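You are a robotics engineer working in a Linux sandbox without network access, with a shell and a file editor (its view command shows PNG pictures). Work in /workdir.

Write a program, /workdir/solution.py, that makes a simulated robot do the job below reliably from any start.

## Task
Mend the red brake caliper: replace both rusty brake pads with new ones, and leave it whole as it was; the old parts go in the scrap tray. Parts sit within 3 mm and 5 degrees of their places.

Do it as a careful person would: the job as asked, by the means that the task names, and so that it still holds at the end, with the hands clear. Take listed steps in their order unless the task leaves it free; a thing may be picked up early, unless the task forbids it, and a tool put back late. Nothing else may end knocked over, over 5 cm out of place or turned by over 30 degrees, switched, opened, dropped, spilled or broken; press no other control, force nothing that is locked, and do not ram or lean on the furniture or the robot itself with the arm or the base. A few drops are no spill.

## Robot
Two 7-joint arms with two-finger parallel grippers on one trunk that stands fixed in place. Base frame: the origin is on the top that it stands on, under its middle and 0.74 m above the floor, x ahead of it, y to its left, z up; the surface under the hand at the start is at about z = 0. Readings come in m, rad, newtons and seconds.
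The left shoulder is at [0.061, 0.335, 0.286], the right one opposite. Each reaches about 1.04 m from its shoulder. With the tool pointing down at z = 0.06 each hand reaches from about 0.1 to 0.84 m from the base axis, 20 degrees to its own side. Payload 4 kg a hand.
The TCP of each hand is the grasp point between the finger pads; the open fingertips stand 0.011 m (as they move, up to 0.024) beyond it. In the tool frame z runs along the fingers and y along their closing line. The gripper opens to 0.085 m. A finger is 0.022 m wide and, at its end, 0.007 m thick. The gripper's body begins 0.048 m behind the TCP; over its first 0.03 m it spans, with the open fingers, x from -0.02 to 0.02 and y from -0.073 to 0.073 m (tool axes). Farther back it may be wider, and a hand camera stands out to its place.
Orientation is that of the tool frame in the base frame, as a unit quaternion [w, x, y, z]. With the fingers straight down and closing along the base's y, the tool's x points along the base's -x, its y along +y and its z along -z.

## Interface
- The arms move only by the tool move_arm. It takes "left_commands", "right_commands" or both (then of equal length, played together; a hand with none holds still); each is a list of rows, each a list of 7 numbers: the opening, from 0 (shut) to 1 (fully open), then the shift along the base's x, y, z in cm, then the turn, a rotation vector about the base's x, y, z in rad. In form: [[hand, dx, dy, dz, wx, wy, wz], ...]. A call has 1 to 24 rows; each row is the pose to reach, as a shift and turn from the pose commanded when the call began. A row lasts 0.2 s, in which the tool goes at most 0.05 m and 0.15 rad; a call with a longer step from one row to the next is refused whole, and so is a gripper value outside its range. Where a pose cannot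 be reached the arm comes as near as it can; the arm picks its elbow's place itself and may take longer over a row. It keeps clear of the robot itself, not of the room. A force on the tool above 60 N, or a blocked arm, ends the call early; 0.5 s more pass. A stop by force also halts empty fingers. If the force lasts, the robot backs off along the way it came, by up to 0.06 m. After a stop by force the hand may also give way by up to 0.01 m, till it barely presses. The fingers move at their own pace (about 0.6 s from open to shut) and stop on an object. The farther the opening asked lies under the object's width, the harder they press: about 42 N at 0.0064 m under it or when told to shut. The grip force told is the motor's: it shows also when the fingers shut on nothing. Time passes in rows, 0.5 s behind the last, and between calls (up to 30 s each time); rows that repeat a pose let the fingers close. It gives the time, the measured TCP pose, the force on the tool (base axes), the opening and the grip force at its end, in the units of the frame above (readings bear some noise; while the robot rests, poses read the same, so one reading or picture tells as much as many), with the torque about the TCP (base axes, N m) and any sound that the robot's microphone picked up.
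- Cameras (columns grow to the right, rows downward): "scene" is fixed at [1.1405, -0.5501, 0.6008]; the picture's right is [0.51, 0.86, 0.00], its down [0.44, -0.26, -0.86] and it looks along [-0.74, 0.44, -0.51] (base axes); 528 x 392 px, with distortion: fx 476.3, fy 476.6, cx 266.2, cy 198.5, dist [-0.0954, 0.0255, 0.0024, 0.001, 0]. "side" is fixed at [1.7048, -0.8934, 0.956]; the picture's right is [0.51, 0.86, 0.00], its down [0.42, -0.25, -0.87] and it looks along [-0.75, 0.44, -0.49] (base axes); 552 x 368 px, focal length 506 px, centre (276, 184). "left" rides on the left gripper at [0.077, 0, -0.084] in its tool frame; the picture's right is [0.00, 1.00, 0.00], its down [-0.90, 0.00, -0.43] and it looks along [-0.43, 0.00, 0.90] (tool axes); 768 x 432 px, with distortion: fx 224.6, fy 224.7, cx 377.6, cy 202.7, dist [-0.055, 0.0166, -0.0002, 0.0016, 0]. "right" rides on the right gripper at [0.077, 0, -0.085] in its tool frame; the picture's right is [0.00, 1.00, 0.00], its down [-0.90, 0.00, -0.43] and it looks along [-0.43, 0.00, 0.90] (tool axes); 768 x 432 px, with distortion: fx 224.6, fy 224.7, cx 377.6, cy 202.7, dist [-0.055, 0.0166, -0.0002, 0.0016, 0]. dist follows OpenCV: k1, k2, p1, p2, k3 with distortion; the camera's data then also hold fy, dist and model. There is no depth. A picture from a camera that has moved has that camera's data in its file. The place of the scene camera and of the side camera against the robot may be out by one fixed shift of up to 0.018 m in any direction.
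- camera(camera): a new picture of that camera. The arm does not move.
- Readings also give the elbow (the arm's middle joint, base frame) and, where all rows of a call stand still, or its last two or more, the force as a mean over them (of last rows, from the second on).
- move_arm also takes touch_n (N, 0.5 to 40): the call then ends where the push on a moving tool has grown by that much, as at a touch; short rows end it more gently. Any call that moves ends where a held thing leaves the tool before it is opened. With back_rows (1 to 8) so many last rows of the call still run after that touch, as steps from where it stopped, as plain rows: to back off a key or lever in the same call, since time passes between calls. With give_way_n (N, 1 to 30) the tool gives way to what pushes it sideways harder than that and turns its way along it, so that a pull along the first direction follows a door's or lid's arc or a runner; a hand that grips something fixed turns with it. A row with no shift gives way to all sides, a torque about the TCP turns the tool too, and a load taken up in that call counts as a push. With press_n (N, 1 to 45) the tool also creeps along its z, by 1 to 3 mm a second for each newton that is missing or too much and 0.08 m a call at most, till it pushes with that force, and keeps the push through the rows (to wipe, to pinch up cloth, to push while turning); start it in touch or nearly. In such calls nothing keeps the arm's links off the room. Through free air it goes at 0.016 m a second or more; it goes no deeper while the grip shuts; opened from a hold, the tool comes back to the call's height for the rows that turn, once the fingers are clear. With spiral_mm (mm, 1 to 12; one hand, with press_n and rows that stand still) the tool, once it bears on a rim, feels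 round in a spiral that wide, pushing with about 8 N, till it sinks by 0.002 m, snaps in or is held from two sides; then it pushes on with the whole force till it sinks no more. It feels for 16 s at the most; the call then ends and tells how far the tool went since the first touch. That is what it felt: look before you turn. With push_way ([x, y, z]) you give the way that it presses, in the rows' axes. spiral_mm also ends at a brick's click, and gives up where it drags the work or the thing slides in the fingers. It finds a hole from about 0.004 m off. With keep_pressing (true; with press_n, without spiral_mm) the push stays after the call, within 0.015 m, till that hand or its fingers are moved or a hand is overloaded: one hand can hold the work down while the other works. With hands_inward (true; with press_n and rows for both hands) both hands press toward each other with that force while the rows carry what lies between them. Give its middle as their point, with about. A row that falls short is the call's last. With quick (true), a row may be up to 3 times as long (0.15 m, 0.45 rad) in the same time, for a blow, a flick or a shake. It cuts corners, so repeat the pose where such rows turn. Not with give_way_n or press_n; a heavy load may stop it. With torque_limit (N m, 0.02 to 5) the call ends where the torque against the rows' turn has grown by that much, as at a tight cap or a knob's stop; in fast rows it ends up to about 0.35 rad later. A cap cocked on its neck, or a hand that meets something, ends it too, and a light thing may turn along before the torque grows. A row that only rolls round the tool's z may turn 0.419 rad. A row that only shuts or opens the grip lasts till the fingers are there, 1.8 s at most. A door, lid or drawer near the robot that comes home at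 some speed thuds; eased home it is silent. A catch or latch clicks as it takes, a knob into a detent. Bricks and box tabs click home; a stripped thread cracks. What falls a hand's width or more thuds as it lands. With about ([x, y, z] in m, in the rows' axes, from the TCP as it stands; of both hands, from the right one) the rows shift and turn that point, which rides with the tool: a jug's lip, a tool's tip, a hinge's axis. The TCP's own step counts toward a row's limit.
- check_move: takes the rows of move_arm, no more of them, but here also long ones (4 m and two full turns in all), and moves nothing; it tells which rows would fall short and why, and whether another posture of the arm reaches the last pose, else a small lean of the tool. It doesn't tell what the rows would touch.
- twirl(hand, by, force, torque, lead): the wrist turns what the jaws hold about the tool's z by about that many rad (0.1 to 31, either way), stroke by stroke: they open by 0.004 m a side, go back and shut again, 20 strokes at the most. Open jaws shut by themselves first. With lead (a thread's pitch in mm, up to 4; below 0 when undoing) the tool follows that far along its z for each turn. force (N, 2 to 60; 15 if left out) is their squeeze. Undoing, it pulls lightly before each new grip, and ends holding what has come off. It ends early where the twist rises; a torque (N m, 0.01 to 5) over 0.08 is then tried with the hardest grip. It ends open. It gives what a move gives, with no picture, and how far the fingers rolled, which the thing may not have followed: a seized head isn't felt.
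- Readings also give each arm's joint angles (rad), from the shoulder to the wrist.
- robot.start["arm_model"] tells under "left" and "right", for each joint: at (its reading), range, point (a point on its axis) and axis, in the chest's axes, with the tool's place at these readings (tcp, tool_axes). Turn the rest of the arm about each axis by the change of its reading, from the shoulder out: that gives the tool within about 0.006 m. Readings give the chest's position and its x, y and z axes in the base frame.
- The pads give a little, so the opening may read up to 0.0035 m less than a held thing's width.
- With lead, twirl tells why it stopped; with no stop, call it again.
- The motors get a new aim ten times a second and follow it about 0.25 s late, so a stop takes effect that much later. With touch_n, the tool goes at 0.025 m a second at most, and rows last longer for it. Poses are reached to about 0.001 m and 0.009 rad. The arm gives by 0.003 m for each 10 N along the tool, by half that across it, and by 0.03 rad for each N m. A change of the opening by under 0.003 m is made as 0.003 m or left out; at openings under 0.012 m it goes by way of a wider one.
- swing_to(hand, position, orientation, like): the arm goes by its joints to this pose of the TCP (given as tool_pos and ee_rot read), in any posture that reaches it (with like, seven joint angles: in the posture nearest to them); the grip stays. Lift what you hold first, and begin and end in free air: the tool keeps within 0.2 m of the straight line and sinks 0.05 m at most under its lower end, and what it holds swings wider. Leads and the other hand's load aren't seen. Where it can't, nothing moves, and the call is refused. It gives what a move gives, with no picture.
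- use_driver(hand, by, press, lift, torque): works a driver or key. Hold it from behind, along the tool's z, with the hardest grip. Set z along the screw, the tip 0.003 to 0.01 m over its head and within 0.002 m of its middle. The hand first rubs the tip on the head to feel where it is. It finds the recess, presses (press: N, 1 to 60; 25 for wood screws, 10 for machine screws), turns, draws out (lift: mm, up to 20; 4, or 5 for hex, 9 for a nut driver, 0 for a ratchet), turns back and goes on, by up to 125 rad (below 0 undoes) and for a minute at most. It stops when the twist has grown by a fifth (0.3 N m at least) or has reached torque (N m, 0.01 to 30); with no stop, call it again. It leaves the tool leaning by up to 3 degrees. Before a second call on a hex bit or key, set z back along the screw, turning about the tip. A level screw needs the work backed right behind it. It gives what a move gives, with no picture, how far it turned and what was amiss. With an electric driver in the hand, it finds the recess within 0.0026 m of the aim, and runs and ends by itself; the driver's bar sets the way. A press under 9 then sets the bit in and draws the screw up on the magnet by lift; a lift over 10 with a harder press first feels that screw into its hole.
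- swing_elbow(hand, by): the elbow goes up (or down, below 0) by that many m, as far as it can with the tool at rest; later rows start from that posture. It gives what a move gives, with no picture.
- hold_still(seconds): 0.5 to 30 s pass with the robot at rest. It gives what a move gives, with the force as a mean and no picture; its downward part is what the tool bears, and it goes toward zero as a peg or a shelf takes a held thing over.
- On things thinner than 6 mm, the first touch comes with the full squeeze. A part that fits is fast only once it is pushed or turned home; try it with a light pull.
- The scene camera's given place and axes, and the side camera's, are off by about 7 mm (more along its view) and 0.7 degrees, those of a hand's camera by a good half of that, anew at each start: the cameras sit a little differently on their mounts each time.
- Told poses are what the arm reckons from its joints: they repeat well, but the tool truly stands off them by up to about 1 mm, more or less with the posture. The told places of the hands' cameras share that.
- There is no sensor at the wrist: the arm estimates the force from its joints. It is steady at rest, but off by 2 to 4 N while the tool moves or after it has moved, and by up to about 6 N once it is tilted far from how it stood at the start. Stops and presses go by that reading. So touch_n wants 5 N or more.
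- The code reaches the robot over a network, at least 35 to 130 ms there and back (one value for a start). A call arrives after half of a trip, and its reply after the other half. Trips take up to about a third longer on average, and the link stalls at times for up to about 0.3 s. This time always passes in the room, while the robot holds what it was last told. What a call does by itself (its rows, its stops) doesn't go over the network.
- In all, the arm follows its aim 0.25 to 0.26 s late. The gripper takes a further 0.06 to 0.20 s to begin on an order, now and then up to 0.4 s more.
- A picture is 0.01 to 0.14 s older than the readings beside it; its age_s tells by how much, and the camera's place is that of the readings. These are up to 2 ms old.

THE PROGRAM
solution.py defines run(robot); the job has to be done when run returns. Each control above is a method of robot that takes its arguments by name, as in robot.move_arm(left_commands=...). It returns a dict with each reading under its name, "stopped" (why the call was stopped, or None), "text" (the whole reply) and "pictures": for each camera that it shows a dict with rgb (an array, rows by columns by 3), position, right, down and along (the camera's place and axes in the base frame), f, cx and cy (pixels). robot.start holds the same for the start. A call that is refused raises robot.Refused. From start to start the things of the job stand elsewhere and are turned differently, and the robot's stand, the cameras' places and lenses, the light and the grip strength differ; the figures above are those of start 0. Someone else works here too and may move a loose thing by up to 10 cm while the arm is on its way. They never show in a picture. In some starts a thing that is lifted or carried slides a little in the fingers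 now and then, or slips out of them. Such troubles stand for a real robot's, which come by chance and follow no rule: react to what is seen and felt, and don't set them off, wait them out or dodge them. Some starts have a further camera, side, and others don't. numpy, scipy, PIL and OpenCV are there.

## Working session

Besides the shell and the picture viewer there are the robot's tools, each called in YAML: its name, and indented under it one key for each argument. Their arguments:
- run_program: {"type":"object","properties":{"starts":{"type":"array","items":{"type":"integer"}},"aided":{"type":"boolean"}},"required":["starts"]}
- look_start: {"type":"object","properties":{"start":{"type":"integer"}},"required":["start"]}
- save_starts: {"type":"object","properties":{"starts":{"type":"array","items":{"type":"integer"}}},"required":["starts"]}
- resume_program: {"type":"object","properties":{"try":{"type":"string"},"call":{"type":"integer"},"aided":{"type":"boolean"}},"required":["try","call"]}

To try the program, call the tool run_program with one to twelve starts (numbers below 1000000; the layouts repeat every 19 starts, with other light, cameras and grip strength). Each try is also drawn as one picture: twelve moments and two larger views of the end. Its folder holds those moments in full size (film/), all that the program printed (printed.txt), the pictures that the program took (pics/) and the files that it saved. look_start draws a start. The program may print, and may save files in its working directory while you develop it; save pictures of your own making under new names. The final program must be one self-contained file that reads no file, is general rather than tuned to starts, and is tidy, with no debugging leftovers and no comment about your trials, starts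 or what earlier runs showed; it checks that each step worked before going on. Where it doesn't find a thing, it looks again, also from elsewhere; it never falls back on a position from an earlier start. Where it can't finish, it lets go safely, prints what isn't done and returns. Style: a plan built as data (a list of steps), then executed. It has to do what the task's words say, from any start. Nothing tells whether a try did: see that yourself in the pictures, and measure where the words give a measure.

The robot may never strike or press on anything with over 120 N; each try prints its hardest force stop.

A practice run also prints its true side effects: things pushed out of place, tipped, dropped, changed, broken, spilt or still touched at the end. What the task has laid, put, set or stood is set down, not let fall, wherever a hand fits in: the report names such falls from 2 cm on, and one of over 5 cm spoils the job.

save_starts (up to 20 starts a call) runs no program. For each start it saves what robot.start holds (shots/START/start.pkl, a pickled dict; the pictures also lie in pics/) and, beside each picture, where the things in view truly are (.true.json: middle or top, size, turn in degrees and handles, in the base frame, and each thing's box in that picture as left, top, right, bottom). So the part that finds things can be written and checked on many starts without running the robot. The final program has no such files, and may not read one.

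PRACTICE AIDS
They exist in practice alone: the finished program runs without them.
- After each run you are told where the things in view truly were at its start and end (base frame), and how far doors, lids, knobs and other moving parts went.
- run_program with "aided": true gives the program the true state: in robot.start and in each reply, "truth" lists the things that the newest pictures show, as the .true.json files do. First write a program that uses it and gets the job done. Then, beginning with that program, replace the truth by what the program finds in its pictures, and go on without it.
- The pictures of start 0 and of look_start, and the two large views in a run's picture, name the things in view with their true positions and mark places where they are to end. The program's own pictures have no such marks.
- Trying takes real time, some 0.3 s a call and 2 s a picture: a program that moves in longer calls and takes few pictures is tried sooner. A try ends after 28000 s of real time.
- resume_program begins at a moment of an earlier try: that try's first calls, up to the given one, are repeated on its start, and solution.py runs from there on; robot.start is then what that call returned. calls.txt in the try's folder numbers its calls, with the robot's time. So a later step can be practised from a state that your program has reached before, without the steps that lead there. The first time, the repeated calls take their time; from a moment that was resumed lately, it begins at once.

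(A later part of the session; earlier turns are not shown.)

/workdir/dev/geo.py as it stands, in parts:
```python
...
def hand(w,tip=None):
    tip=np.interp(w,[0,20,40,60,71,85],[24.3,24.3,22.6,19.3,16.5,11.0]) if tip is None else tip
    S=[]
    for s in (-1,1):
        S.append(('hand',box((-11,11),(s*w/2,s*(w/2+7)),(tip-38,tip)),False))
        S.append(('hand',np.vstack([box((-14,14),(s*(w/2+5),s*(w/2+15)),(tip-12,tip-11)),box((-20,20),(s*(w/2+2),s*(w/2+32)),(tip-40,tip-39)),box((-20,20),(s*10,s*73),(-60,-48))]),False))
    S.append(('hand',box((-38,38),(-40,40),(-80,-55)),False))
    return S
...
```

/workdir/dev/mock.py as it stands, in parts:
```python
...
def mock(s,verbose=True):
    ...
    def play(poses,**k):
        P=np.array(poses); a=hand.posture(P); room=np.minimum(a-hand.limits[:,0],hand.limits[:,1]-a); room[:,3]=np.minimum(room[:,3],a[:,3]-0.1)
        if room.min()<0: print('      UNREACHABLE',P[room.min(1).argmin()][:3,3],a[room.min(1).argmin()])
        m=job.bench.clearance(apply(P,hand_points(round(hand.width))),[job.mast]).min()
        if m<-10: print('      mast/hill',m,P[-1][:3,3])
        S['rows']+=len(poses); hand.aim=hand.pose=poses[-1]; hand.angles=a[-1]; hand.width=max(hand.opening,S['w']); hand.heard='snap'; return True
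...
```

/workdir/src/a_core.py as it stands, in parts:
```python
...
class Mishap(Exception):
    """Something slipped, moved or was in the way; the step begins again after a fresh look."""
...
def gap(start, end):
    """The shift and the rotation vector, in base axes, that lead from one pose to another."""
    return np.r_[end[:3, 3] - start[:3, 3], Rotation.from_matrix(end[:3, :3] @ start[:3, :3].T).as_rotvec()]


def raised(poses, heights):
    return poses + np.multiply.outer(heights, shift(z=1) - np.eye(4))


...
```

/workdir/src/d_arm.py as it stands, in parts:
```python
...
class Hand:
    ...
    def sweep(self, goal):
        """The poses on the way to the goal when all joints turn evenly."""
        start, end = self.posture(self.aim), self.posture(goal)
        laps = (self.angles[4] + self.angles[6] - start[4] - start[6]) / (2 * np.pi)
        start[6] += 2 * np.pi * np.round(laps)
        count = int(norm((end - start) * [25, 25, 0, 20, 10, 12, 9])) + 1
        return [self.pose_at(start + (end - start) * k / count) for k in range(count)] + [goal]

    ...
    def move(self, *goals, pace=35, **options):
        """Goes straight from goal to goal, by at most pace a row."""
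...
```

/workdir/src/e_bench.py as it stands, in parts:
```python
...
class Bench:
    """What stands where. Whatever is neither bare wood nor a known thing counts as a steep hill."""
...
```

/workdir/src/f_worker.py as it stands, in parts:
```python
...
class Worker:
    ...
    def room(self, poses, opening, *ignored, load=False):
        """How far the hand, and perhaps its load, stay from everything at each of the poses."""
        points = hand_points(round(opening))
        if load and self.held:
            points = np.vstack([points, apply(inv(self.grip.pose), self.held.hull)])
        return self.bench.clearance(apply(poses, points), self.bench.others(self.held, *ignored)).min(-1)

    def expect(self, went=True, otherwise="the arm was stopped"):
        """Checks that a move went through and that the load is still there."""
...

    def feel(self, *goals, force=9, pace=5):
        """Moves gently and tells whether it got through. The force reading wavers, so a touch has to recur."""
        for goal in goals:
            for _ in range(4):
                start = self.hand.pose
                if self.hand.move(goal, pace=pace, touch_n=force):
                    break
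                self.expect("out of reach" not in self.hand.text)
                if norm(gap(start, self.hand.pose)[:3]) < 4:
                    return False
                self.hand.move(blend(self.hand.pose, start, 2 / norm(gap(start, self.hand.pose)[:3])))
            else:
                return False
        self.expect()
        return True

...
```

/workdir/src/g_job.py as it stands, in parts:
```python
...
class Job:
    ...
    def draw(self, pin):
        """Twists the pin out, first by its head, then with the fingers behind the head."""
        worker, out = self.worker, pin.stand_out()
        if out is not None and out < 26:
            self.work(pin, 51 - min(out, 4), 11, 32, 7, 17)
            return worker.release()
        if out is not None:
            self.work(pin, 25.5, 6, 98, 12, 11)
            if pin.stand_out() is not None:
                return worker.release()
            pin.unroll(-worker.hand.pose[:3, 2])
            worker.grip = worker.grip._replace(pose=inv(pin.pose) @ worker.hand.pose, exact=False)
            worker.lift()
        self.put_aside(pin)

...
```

```bash
cd /workdir; python3 - <<'E'
p='src/f_worker.py'; s=open(p).read()
a=s.index('    def go('); b=s.index('    def feel(')
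s=s[:a]+'''    def route(self, goal):
        """A way to the goal that rises over whatever stands between."""
        path = np.array(self.hand.sweep(goal))
        lifts, tight = np.zeros(len(path)), np.arange(len(path))
        while len(tight) and lifts.max() < Bench.HILL:
            tight = tight[self.room(raised(path[tight], lifts[tight]), self.hand.width, self.mast, load=True) < 14]
            lifts[tight] += 12
        lifts = maximum_filter1d(lifts, 3)
        return *raised(path, np.minimum(np.maximum.accumulate(lifts), np.maximum.accumulate(lifts[::-1])[::-1])), goal

    def go(self, goal):
        """Travels through free air; where the arm falls short on the way, it carries on from there."""
        for _ in range(3):
            self.hand.move(*self.route(goal))
            self.expect(not self.hand.stopped)
            if norm(gap(self.hand.pose, goal) * [1, 1, 1, 100, 100, 100]) < 8:
                return
        raise Mishap("the arm cannot get there")

'''+s[b:]
open(p,'w').write(s)
p='src/g_job.py'; s=open(p).read()
s=s.replace("@ worker.hand.pose, exact=False)","@ worker.hand.pose, rise=7, exact=False)")
open(p,'w').write(s)
E
sed -i 's/if m<-10:/if m<-12:/' dev/mock.py; python3 dev/mock.py v 1 2>&1 | uniq | head -40;  python3 dev/mock.py q 2 3 4 5 6 7 8 9 10 12 15 2>&1 | uniq | head -60
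```

```text
pull the clip off
   grip [-9.5  0.  24.5] w 20 c 0.0 z [ 0.  -0.5 -0.9] goal [240. 320.   3.] z [ 0.   0.9 -0.5] strain 0.0 0.2s
draw the first pin
   grip [46.6  0.  16.4] w 11 c 1.2 z [ 0.  -0.3 -1. ] goal [137.5 -72.   96. ] z [ 0.  -0.3 -1. ] strain 0.0 0.1s
   grip [21.1  3.4 16.1] w 6 c 1.9 z [-0.2 -0.3 -0.9] goal [ 137.5 -106.    96. ] z [-0.2 -0.3 -0.9] strain 0.0 0.1s
   grip [21.1  0.  16.4] w 6 c 0.0 z [-0.2 -0.3 -0.9] goal [180.   60.    4.4] z [-0.3 -0.  -1. ] strain 0.0 0.1s
draw the second pin
   grip [46.6  0.  16.4] w 11 c 1.2 z [ 0.  -0.3 -1. ] goal [192.5 -72.   96. ] z [ 0.  -0.3 -1. ] strain 0.0 0.1s
   grip [25.5  6.4 15.8] w 6 c 1.1 z [-0.4  0.  -0.9] goal [ 192.5 -106.    96. ] z [-0.4  0.  -0.9] strain 0.0 0.1s
   grip [25.5 -0.  17. ] w 6 c 0.0 z [-0.4  0.  -0.9] goal [ 40.  160.    4.4] z [-0.  0. -1.] strain 0.0 0.0s
lift the spring off
   grip [ 0.  0. 34.] w 14 c 0.0 z [ 0. -0. -1.] goal [ 400. -300.    0.] z [ 0. -0. -1.] strain 0.0 0.2s
scrap the first old pad
   grip [ 4.  0. 57.] w 8 c 0.3 z [-0.  0. -1.] goal [ 184.8 -372.6    6. ] z [-0.7  0.2 -0.7] strain 0.0 0.1s
scrap the second old pad
   grip [ 4.  0. 57.] w 8 c 0.0 z [ 0.  0. -1.] goal [ 237.5 -347.9   14. ] z [-0.2 -0.7 -0.7] strain 0.0 0.4s
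fit the first new pad
   grip [ 7.5  0.  57. ] w 15 c 0.0 z [ 0.  0. -1.] goal [165. -96.  40.] z [-0.  0. -1.] strain 0.3 0.0s
fit the second new pad
   grip [ 7.5  0.  57. ] w 15 c 0.0 z [-0. -0. -1.] goal [165. -44.  40.] z [-0. -0. -1.] strain 0.0 0.0s
put the spring back
   grip [ 0.  0. 34.] w 14 c 0.0 z [ 0. -0. -1.] goal [165. -70.  84.] z [ 0. -0. -1.] strain 0.0 0.0s
push the first pin home
   grip [-1.2 -0.  23.4] w 6 c 1.2 z [-0.3  0.  -1. ] goal [ 137.5 -169.    96. ] z [ 0.  -0.3 -1. ] strain 0.3 0.2s
   grip [68.   7.3 16.6] w 0 c 1.7 z [-0.5  0.  -0.9] goal [ 137.5 -121.    96. ] z [-0.5  0.  -0.9] strain 0.2 0.0s
push the second pin home
   grip [ 3.2 -0.  22. ] w 6 c 0.0 z [ 0.  0. -1.] goal [ 192.5 -169.    96. ] z [-0.4  0.  -0.9] strain 0.0 0.1s
   grip [68.   4.9 17.4] w 0 c 1.1 z [-0.4  0.  -0.9] goal [ 192.5 -121.    96. ] z [-0.4  0.  -0.9] strain 0.0 0.0s
snap the clip on
   grip [-20.5   0.   24.5] w 20 c 0.0 z [ 0.   0.9 -0.5] goal [165. -29. 106.] z [ 0.  -0.5 -0.9] strain 0.0 0.0s
start 1 rows 2375 cpu 5
start 2 rows 2137 cpu 5
start 3 rows 2095 cpu 6
start 4 rows 2042 cpu 6
start 5 rows 2168 cpu 5
   none
start 6 rows 2224 cpu 7
start 7 rows 2161 cpu 5
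   none
start 8 rows 2166 cpu 7
   none
start 9 rows 2195 cpu 6
start 10 rows 2010 cpu 5
   none
start 12 rows 2175 cpu 7
      UNREACHABLE [358.7 -96.3 330. ] [ 0.4  0.7  0.   1.1  0.3  2.1 -1.4]
start 15 rows 2331 cpu 6
```

```bash
cd /workdir && wc -l src/*.py && cat src/a_core.py src/b_models.py src/c_vision.py
```

```text
   72 src/a_core.py
  175 src/b_models.py
  250 src/c_vision.py
  118 src/d_arm.py
  237 src/e_bench.py
  251 src/f_worker.py
  424 src/g_job.py
 1527 total
"""Replaces both pads of a brake caliper with one arm and its hand camera.

Lengths are millimetres and poses are 4 x 4 matrices in the robot's base frame. The caliper's own
frame stands on the bench under its middle, with x from the clip toward the heads of the pins.
"""
import itertools
from collections import namedtuple
from copy import copy
from functools import cache, cached_property

import cv2
import numpy as np
from numpy.linalg import inv, norm
from scipy.ndimage import maximum_filter1d
from scipy.spatial import ConvexHull
from scipy.spatial.transform import Rotation


class GiveUp(Exception):
    """The job cannot be carried on."""


class Mishap(Exception):
    """Something slipped, moved or was in the way; the step begins again after a fresh look."""


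# ---------------------------------------------------------------------------------------- poses

def frame(axes=np.eye(3), at=(0, 0, 0)):
    pose = np.eye(4)
    pose[:3, :3], pose[:3, 3] = axes, at
    return pose


def shift(x=0, y=0, z=0):
    return frame(at=(x, y, z))


def nudge(step):
    """The pose of a shift (three numbers) and a rotation vector (three more)."""
    return frame(cv2.Rodrigues(np.array(step[3:], float))[0], step[:3])


def turn(axis, degrees):
    return nudge(np.radians(degrees) * np.eye(6)[3 + "xyz".index(axis)])


def apply(pose, points):
    """Moves points by one pose, or by each of a stack of poses."""
    return np.asarray(points) @ np.swapaxes(pose[..., :3, :3], -1, -2) + (
        pose[..., None, :3, 3] if pose.ndim > 2 else pose[:3, 3])


def gap(start, end):
    """The shift and the rotation vector, in base axes, that lead from one pose to another."""
    return np.r_[end[:3, 3] - start[:3, 3], Rotation.from_matrix(end[:3, :3] @ start[:3, :3].T).as_rotvec()]


def raised(poses, heights):
    return poses + np.multiply.outer(heights, shift(z=1) - np.eye(4))


def blend(start, end, share):
    step = gap(start, end) * share
    return frame(nudge(step)[:3, :3] @ start[:3, :3], start[:3, 3] + step[:3])


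def wrap(angle):
    return (angle + np.pi) % (2 * np.pi) - np.pi


DOWN = turn("y", 180)


# --------------------------------------------------------------------------------------- shapes

class Solid:
    """A convex piece of one colour. Only a crisp one is modelled well enough to fit its outline."""

    def __init__(self, colour, *points, crisp=True):
        hull = ConvexHull(np.vstack(points))
        self.colour, self.crisp, self.area = colour, crisp, hull.area
        self.points = hull.points[hull.vertices]
        self.planes = np.unique(hull.equations.round(4), axis=0)
        self.facets, self.normals = hull.points[hull.simplices], hull.equations[:, :3]

    def moved(self, pose):
        return Solid(self.colour, apply(pose, self.points), crisp=self.crisp)


def box(x, y, z):
    return np.array(list(itertools.product(x, y, z)), float)


def prism(axis, ends, outline):
    return np.vstack([np.insert(np.array(outline, float), axis, end, 1) for end in ends])


def ring(centre, radius, count=16):
    angles = np.arange(count) * 2 * np.pi / count
    return np.c_[np.cos(angles), np.sin(angles)] * radius + centre


def lathe(axis, centre, *profile):
    return np.vstack([prism(axis, [height], ring(centre, radius)) for height, radius in profile])


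def rounded(first, second, radius):
    """The outline of a rectangle with round corners."""
    inner = [(min(side) + radius, max(side) - radius) for side in (first, second)]
    return np.vstack([ring(corner, radius) for corner in itertools.product(*inner)])


def both(half):
    return -half, half


SIDES = (-1, 1)
PIN_Y, PIN_Z = 27.5, 96
PIN_SLOPE = 1.73


def caliper_shape():
    arc = np.linspace(0.25, np.pi - 0.25, 16)
    flank = [(s * y, z) for s in SIDES for y, z in ((59, 69.6), (63.5, 64), (63.5, 41), (59, 34.6))]
    solids = [Solid("slate", box(both(85.9), both(85.9), (0, 6))),
              Solid("dark", box(both(26), both(45), (6, 40)), crisp=False),
              Solid("steel", prism(0, both(10), np.c_[82 * np.cos(arc), 82 * np.sin(arc) - 13]), crisp=False),
              Solid("dark", lathe(2, (0, 49), (78, 5), (97, 4)), crisp=False)]
    for s in SIDES:
        solids += [Solid("red", prism(0, both(26.3), rounded((s * 38.9, s * 62.7), (45, 78.2), 1.5))),
                   Solid("red", prism(0, (s * 26.7, s * 46.3), flank)),
                   Solid("red", lathe(0, (0, 50.6), (s * 40, 19.4), (s * 58.6, 19.4), (s * 61.6, 16.4)))]
        for t in SIDES:
            solids += [Solid("red", prism(0, (s * 26.4, s * 38.9), [*ring((t * PIN_Y, PIN_Z), 8.2), (t * 16, 69), (t * 38, 69)])),
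                       Solid("steel", lathe(2, (s * 73, t * 73), (6, 6), (10, 4)), crisp=False),
                       Solid("dark", lathe(0, (t * 49, 55), (s * 44, 6), (s * 51, 6)), crisp=False)]
    return solids


def pad_shape(colour, thickness):
    """The origin is the middle of the back's lower edge; x runs to the lining and z to the ears."""
    solids = [Solid(colour, prism(0, (0, 5), rounded(both(38), (0, 48), 3))),
              Solid("dark", box((5, thickness), both(35.5), (1, 43)))]
    for s in SIDES:
        solids += [Solid(colour, box((0, 5), (s * 8.2, s * 35.5), (45, 51))),
                   Solid(colour, prism(0, (0, 5), rounded((s * 19, s * 35.5), (45, 65), 3)))]
    return solids


def pin_shape():
    """The origin is the middle; x runs from the tip to the head."""
    return [Solid("steel", lathe(0, (0, 0), (-52, 1.5), (-47.5, 3), (38, 3))),
            Solid("steel", lathe(0, (0, 0), (37.5, 5.5), (51, 5.5), (52, 4.5)))]


def clip_shape():
    """The origin is the middle; the bar runs along y, with its slots downward and the tab on top."""
    solids = [Solid("gold", box(both(3), both(10), (-1, 17))),
              Solid("gold", box(both(1.15), both(36), (-8.5, -1))),
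              Solid("gold", box(both(1.15), both(24.6), (-17, -8)))]
    return solids + [Solid("gold", box(both(1.15), (s * 30.4, s * 36), (-17, -8))) for s in SIDES]


def spring_shape():
    """The origin lies under the knob, level with the feet; the short arm runs along x."""
    solids = [Solid("steel", box(both(28.5), both(7), (4.5, 6.5))),
              Solid("steel", box(both(8), both(34), (6.5, 8.5))),
              Solid("steel", box(both(7), both(7), (6, 22.5)))]
    for s in SIDES:
        solids += [Solid("steel", box(both(8), (s * 33.5, s * 35.5), (7, 14))),
                   Solid("steel", box(both(8), (s * 33.5, s * 35.5), (0, 7)), crisp=False)]
    return solids


def rack_shape():
    return [Solid("pale", prism(2, (0, 17.5), rounded(both(62.5), both(46.5), 3)))]


RACK_SLOTS = shift(-39.5, 0, 4), shift(24.5, 0, 4)


def mast_shape():
    return [Solid("slate", lathe(2, (0, 0), (0, 55), (110, 55)), crisp=False),
            Solid("slate", lathe(2, (0, 0), (100, 25)), lathe(2, (-100, 0), (800, 25)), crisp=False)]


def tray_shape():
    """The outside of the walls mirrors the bench, so the rim is the edge to go by."""
    outer = rounded(both(85), both(65), 10)
    solids = [Solid("steel", prism(2, (0, 3), outer * 0.97), crisp=False)]
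    for axis, half in enumerate((85, 65)):
        for s in SIDES:
            wall = outer[s * outer[:, axis] > half - 4]
            solids += [Solid("steel", prism(2, (29, 30), wall)), Solid("wood", prism(2, (0, 29), wall), crisp=False),
                       Solid("steel", prism(2, (0, 29), wall * 0.98), crisp=False)]
    return solids


def fingertip(opening):
    """How far the fingertips stand beyond the tool's centre point."""
    return np.interp(opening, [20, 40, 60, 71, 85], [24.3, 22.6, 19.3, 16.5, 11])


def hand_shape(opening):
    tip, solids = fingertip(opening), [Solid("hand", box(both(38), both(40), (-80, -55)), crisp=False)]
    for s in SIDES:
        y = s * opening / 2
        solids += [Solid("hand", box(both(11), (y, y + s * 7), (tip - 38, tip)), crisp=False),
                   Solid("hand", box(both(12), (y + s * 5, y + s * 12), [tip - 8]),
                         box(both(20), (y + s * 2, y + s * 32), [tip - 40]),
                         box(both(20), (s * 10, s * 73), (-60, -48)), crisp=False)]
    return solids


def surface(solids, spacing):
    """Points spread over the outside of the solids, their normals and colours, and the area of each."""
    random, points, normals, colours = np.random.default_rng(0), [], [], []
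    for solid in solids:
        a, b, c = np.moveaxis(solid.facets, 1, 0)
        areas = np.cumsum(norm(np.cross(b - a, c - a), axis=1) / 2)
        facet = np.searchsorted(areas, np.arange(spacing ** 2 / 2, areas[-1], spacing ** 2))
        spots = np.einsum("ij,ijk->ik", random.dirichlet([1, 1, 1], len(facet)), solid.facets[facet])
        above = spots + 0.3 * solid.normals[facet]
        bare = np.all([(above @ other.planes[:, :3].T + other.planes[:, 3]).max(1) > 0 for other in solids], 0)
        points.append(spots[bare])
        normals.append(solid.normals[facet][bare])
        colours += [solid.colour] * bare.sum()
    return np.float32(np.vstack(points)), np.float32(np.vstack(normals)), np.array(colours), spacing ** 2


class Thing:
    """A rigid thing and where it is believed to be; the pose is None while that is unknown."""

    def __init__(self, name, solids, pose=None):
        self.name, self.solids, self.pose = name, solids, pose
        self.corners = np.vstack([solid.points for solid in solids])
        self.middle = (self.corners.min(0) + self.corners.max(0)) / 2
        self.radius = norm(self.corners - self.middle, axis=1).max()

    @cached_property
    def skin(self):
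        return surface(self.solids, np.sqrt(sum(solid.area for solid in self.solids) / 700))

    @property
    def centre(self):
        return apply(self.pose, self.middle)


# --------------------------------------------------------------------------------------- vision

# Redness, blueness and brightness (logarithms, against the bench's wood): middle and tolerance.
PALETTE = {
    "wood": ((0, 0, 0), (0.09, 0.14, 1.2)),
    "red": ((0.85, 0.2, -0.7), (0.5, 0.35, 1.6)),
    "blue": ((-0.7, 0.9, -0.6), (0.45, 0.45, 1.4)),
    "rust": ((0.2, 0.08, -0.75), (0.18, 0.14, 0.9)),
    "gold": ((0.05, -0.55, -0.2), (0.3, 0.36, 1.8)),
    "slate": ((-0.3, 0.4, -0.6), (0.12, 0.13, 1.0)),
    "steel": ((-0.2, 0.29, 0.15), (0.14, 0.17, 1.3)),
    "pale": ((-0.2, 0.27, 0.25), (0.12, 0.15, 0.7)),
    "dark": ((-0.17, 0.26, -1.1), (0.16, 0.18, 1.0)),
}
UNEXPLAINED = 0.4


def tones(rgb):
    red, green, blue = np.moveaxis(np.log(np.maximum(rgb, 0) + 6), -1, 0)
    return np.stack([red - green, blue - green, green], -1)


def likeness(tone, colour):
    middle, tolerance = np.float32(PALETTE[colour])
    return 1 / (1 + (((tone - middle) / tolerance) ** 2).sum(-1) ** 2)


def cast(things, origin, rays):
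    """For each ray, the colour of the first solid that it meets and how many ray lengths away."""
    colour, depth = np.full(len(rays), "", "U8"), np.full(len(rays), np.inf)
    for thing in things:
        start, ways = apply(inv(thing.pose), origin), rays @ thing.pose[:3, :3]
        near = np.flatnonzero(norm(np.cross(ways, thing.middle - start), axis=1) < thing.radius * norm(ways, axis=1))
        for solid in thing.solids if len(near) else ():
            slope = ways[near] @ solid.planes[:, :3].T + 1e-12
            reach = -(solid.planes[:, :3] @ start + solid.planes[:, 3]) / slope
            enter = np.where(slope < 0, reach, -np.inf).max(1)
            hit = (0 < enter) & (enter < np.where(slope > 0, reach, np.inf).min(1)) & (enter < depth[near])
            colour[near[hit]], depth[near[hit]] = solid.colour, enter[hit]
    return colour, depth


class View:
    """One picture without its distortion, with the pose of the camera that took it."""

    def __init__(self, picture, hand=None):
        self.focal = np.array([picture["f"], picture.get("fy", picture["f"])])
        self.centre = np.array([picture["cx"], picture["cy"]])
        self.size = np.array(picture["rgb"].shape[1::-1])
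        matrix = np.vstack([np.c_[np.diag(self.focal), self.centre], [0, 0, 1]])
        maps = cv2.initUndistortRectifyMap(matrix, np.array(picture.get("dist", np.zeros(5)), float), None, matrix,
                                           self.size.tolist(), cv2.CV_32F)
        self.rgb = cv2.remap(picture["rgb"], *maps, cv2.INTER_CUBIC, borderMode=cv2.BORDER_REPLICATE).astype(np.float32)
        axes = Rotation.from_matrix(np.c_[picture["right"], picture["down"], picture["along"]]).as_matrix()
        self.pose = frame(axes, 1000 * np.array(picture["position"]))
        self.fingers = [Thing("hand", hand_shape(hand.width), hand.pose)] if hand else []
        self.tones = tones(cv2.GaussianBlur(self.rgb, (0, 0), 0.6))

    def wood(self):
        """The tone of the bench: the commonest among the warm ones."""
        tone = self.tones[::4, ::4].reshape(-1, 3)
        tone = tone[(tone[:, 0] < 0.45) & (tone[:, 1] > -0.6) & (tone[:, 2] > 4)]
        warmth = tone[:, 0] - tone[:, 1]
        wood = np.median(tone[warmth > np.percentile(warmth, 85)], 0)
        for _ in range(3):
            wood = np.median(tone[likeness(tone - wood, "wood") > 0.5], 0)
        return wood

    def project(self, points):
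        """The pixels of points, and their depths."""
        local = apply(inv(self.pose), points)
        return local[..., :2] / np.maximum(local[..., 2:], 1) * self.focal + self.centre, local[..., 2]

    def shows(self, pixels, border=0):
        return np.all((pixels >= border) & (pixels <= self.size - 1 - border), -1)

    def rays(self, pixels):
        return np.c_[(pixels - self.centre) / self.focal, np.ones(len(pixels))] @ self.pose[:3, :3].T

    def cast(self, things, pixels):
        return cast([*things, *self.fingers], self.pose[:3, 3], self.rays(pixels))

    def outline(self, thing, others):
        """Points on the thing's visible borders between colours: places, pixels and outward normals."""
        found = []
        for solid in thing.solids:
            points = apply(thing.pose, solid.points)
            pixels, depth = self.project(points)
            if not solid.crisp or depth.min() < 20:
                continue
            first = cv2.convexHull(pixels.astype(np.float32), returnPoints=False).ravel()
            second = np.roll(first, -1)
            ways = pixels[second] - pixels[first]
            marks = np.r_[0, np.cumsum(norm(ways, axis=1))]
            spots = np.arange(1, marks[-1], max(2, marks[-1] / 150))
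            edge = np.searchsorted(marks, spots) - 1
            share = ((spots - marks[edge]) / np.diff(marks)[edge])[:, None]
            found.append((points[first[edge]] * (1 - share) + points[second[edge]] * share,
                          ways[edge, ::-1] * [1, -1] / np.diff(marks)[edge, None], np.full(len(edge), solid.colour, "U8")))
        if not found:
            return np.zeros((0, 3)), np.zeros((0, 2)), np.zeros((0, 2))
        points, normals, own = map(np.concatenate, zip(*found))
        pixels, depth = self.project(points)
        probes = pixels + np.array([-2, -0.4, 0.6, 2.5])[:, None, None] * normals
        colour, far = (a.reshape(4, -1) for a in self.cast([thing, *others], probes.reshape(-1, 2)))
        keep = (self.shows(pixels, 8) & (colour[:2] == own).all(0) & (far[1] > depth - 12)
                & ((colour[2:] != own) & (colour[2:] != "hand") & (far[2:] > depth - 3)).all(0))
        return points[keep], pixels[keep], normals[keep]

    def edges(self, pixels, normals, reach):
        """How far along each normal the nearest clear edge lies, and how much it is to be trusted."""
        steps = np.arange(-reach - 1, reach + 1.01, 0.5)
        line = pixels[:, None] + normals[:, None] * steps[:, None]
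        profile = sum(cv2.remap(self.rgb, (line + side * normals[:, None, ::-1] * [-1, 1]).astype(np.float32), None,
                                cv2.INTER_CUBIC) for side in (-1, 0, 1)) / 3
        change = norm(profile[:, 2:] - profile[:, :-2], axis=2)
        before, here, after = change[:, :-2], change[:, 1:-1], change[:, 2:]
        merit = np.minimum(here, 40) * (here >= np.maximum(before, after)) * np.exp(-1.4 * (steps[2:-2] / reach) ** 2)
        best = np.arange(len(pixels)), merit.argmax(1)
        before, here, after = before[best], here[best], after[best]
        return (steps[2:-2][best[1]] + 0.25 * (before - after) / np.minimum(before - 2 * here + after, -1e-6),
                np.minimum(here / 25, 1) * (merit[best] > 3))


def refine(thing, views, others, pivot, spread, lens_spread=(0,) * 6, reaches=(4, 3, 2, 2)):
    """Moves the thing till its outline lies on the pictures' edges.

    It may shift along and turn about the pivot's axes by about spread; with lens_spread, the camera
    moves on its mount too. Gives the share of the outline that lies on edges, and the camera's move.
    """
    scale, total = np.r_[spread, lens_spread].astype(float), np.zeros(12)
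    start, cameras, fit = thing.pose, [view.pose for view in views], 0
    for reach in reaches:
        rows = []
        for view in views:
            points, pixels, normals = view.outline(thing, others)
            if len(points):
                seen, held = apply(inv(view.pose), points), apply(inv(pivot), points)
                slope = normals * view.focal / seen[:, 2:]
                slope = np.c_[slope, -(slope * seen[:, :2]).sum(1) / seen[:, 2]]
                turned = slope @ view.pose[:3, :3].T @ pivot[:3, :3]
                rows.append(np.c_[turned, np.cross(held, turned), -slope, -np.cross(seen, slope),
                                  np.transpose(view.edges(pixels, normals, reach))])
        if not rows:
            break
        rows = np.vstack(rows)
        slopes, offsets, trust, step = rows[:, :12] * scale, rows[:, 12], rows[:, 13], np.zeros(12)
        for _ in range(8):
            weights = trust / (1 + ((offsets - slopes @ step) / max(0.7, reach / 3)) ** 2) ** 2
            step = np.linalg.solve(slopes.T * weights @ slopes + np.eye(12), slopes.T * weights @ offsets - total)
        total += step
        fit = np.mean(trust * (np.abs(offsets - slopes @ step) < 1))
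        thing.pose = pivot @ nudge((total * scale)[:6]) @ inv(pivot) @ start
        for view, camera in zip(views, cameras):
            view.pose = camera @ nudge((total * scale)[6:])
    return fit, nudge((total * scale)[6:])


def best_fit(thing, views, others, starts, spread, reaches=(6, 4, 3, 2)):
    """Refines the thing from each of the starts, leaves it at the best result and gives that one's fit."""
    results = []
    for start in starts:
        thing.pose = start
        pivot = frame(start[:3, :3] if spread[1] == 0 else np.eye(3), thing.centre)
        results.append((refine(thing, views, others, pivot, spread, reaches=reaches)[0], thing.pose))
    fit, thing.pose = max(results, key=lambda result: result[0])
    return fit


class Evidence:
    """How much better a thing at some pose explains one view than the scene without it does."""

    def __init__(self, view, thing, others, places, margin, is_free):
        self.view = view
        self.points, self.normals, colours, self.area = thing.skin
        names, self.colours = np.unique(colours, return_inverse=True)
        pixels, depth = view.project(places)
        pad = (thing.radius + margin) * 1.4 * view.focal / np.maximum(depth, 30)[:, None]
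        self.low = np.clip((pixels - pad).min(0), 0, view.size - 2).astype(int)
        high = np.clip((pixels + pad).max(0), self.low + 1, view.size).astype(int)
        self.stride = int(np.sqrt(np.prod(high - self.low) / 90000)) + 1
        grid = np.stack(np.meshgrid(*map(np.arange, self.low, high, [self.stride] * 2)), -1)
        tone, pixels = view.tones[grid[..., 1], grid[..., 0]], grid.reshape(-1, 2)
        expected, depth = view.cast(others, pixels)
        rays, origin = view.rays(pixels), view.pose[:3, 3]
        bench = -origin[2] / np.minimum(rays[:, 2], -1e-3)
        if is_free:
            expected[(expected == "") & is_free(origin + rays * bench[:, None])] = "wood"
        expected, self.depth = expected.reshape(grid.shape[:2]), np.minimum(depth, bench).reshape(grid.shape[:2])
        explained = np.full(expected.shape, 1 if is_free else UNEXPLAINED, np.float32)
        for colour in set(expected.ravel()) & set(PALETTE):
            explained[expected == colour] = np.maximum(likeness(tone[expected == colour], colour), UNEXPLAINED)
        self.match = np.array([likeness(tone, name) for name in names])
        self.gain = self.match - explained
        self.surprise = self.gain[list(names).index(thing.solids[0].colour)]

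    def hints(self, count):
        """Points of the known scene in front of which the thing's main colour shows unexpectedly."""
        weights = np.maximum(cv2.blur(self.surprise, (2, 2)) - 0.15, 0).ravel().astype(float) ** 2
        if not weights.any():
            return np.zeros((0, 3))
        row, column = np.unravel_index(np.searchsorted(np.cumsum(weights) / weights.sum(), (np.arange(count) + 0.5) / count),
                                       self.depth.shape)
        rays = self.view.rays(np.c_[column, row] * self.stride + self.low)
        return self.view.pose[:3, 3] + rays * self.depth[row, column, None]

    def weigh(self, poses):
        """For each pose, in pixels: the gain, the area of the right colour, and the area in sight."""
        relative = (inv(self.view.pose) @ poses).astype(np.float32)
        seen = apply(relative, self.points)
        facing = -np.einsum("nij,nij->ni", seen, self.normals @ np.swapaxes(relative[:, :3, :3], 1, 2))
        depth = np.maximum(seen[..., 2], 20)
        cells = np.rint((seen[..., :2] / depth[..., None] * self.view.focal + self.view.centre - self.low) / self.stride)
        column, row = np.moveaxis(np.clip(cells, 0, np.array(self.depth.shape[::-1]) - 1).astype(int), -1, 0)
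        visible = (column == cells[..., 0]) & (row == cells[..., 1]) & (depth < self.depth[row, column] + 3)
        area = np.maximum(facing, 0) * visible * self.area * self.view.focal.prod() / depth ** 3
        return np.stack([(area * self.gain[self.colours, row, column]).sum(1),
                         (area * self.match[self.colours, row, column]).sum(1), area.sum(1)], -1)


def search(thing, views, others, guesses, axes, spread, is_free=None):
    """Moves the thing to the pose near one of the guesses that explains the views best.

    It may shift along and turn about the axes by about spread. Gives the gain for each pixel that the
    thing covers, and the share of those that have the right colour.
    """
    guesses, random = np.array(guesses), np.random.default_rng(0)
    places = apply(guesses, thing.middle[None])[:, 0]
    evidence = [Evidence(view, thing, others, places, 3 * max(spread[:3]), is_free) for view in views]

    def weigh(poses):
        return np.vstack([sum(e.weigh(poses[k:k + 1000]) for e in evidence) for k in range(0, len(poses), 1000)])

    best = guesses[np.argsort(-weigh(guesses)[:, 0])[:24]]
    for round_ in range(12 if np.any(spread) else 0):
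        tries = max(30, 160 // len(best))
        steps = random.normal(size=(len(best), tries, 2, 3)) * np.reshape(spread, (2, 3)) * 0.78 ** round_ @ axes.T
        steps[:, 0] = 0
        turns = Rotation.from_rotvec(steps[:, :, 1].reshape(-1, 3)).as_matrix().reshape(len(best), tries, 3, 3)
        poses = np.repeat(best[:, None], tries, 1)
        poses[..., :3, :3] = turns @ poses[..., :3, :3]
        poses[..., :3, 3] += steps[:, :, 0] + (best[:, None, :3, :3] - poses[..., :3, :3]) @ thing.middle
        gains = weigh(poses.reshape(-1, 4, 4))[:, 0].reshape(len(best), tries)
        order = np.argsort(-gains.max(1))[:max(2, int(len(best) * 0.75))]
        best = poses[order, gains.argmax(1)[order]]
    thing.pose = best[0]
    gain, match, area = weigh(best[:1])[0]
    return gain / (area + 30), match / (area + 30)
```

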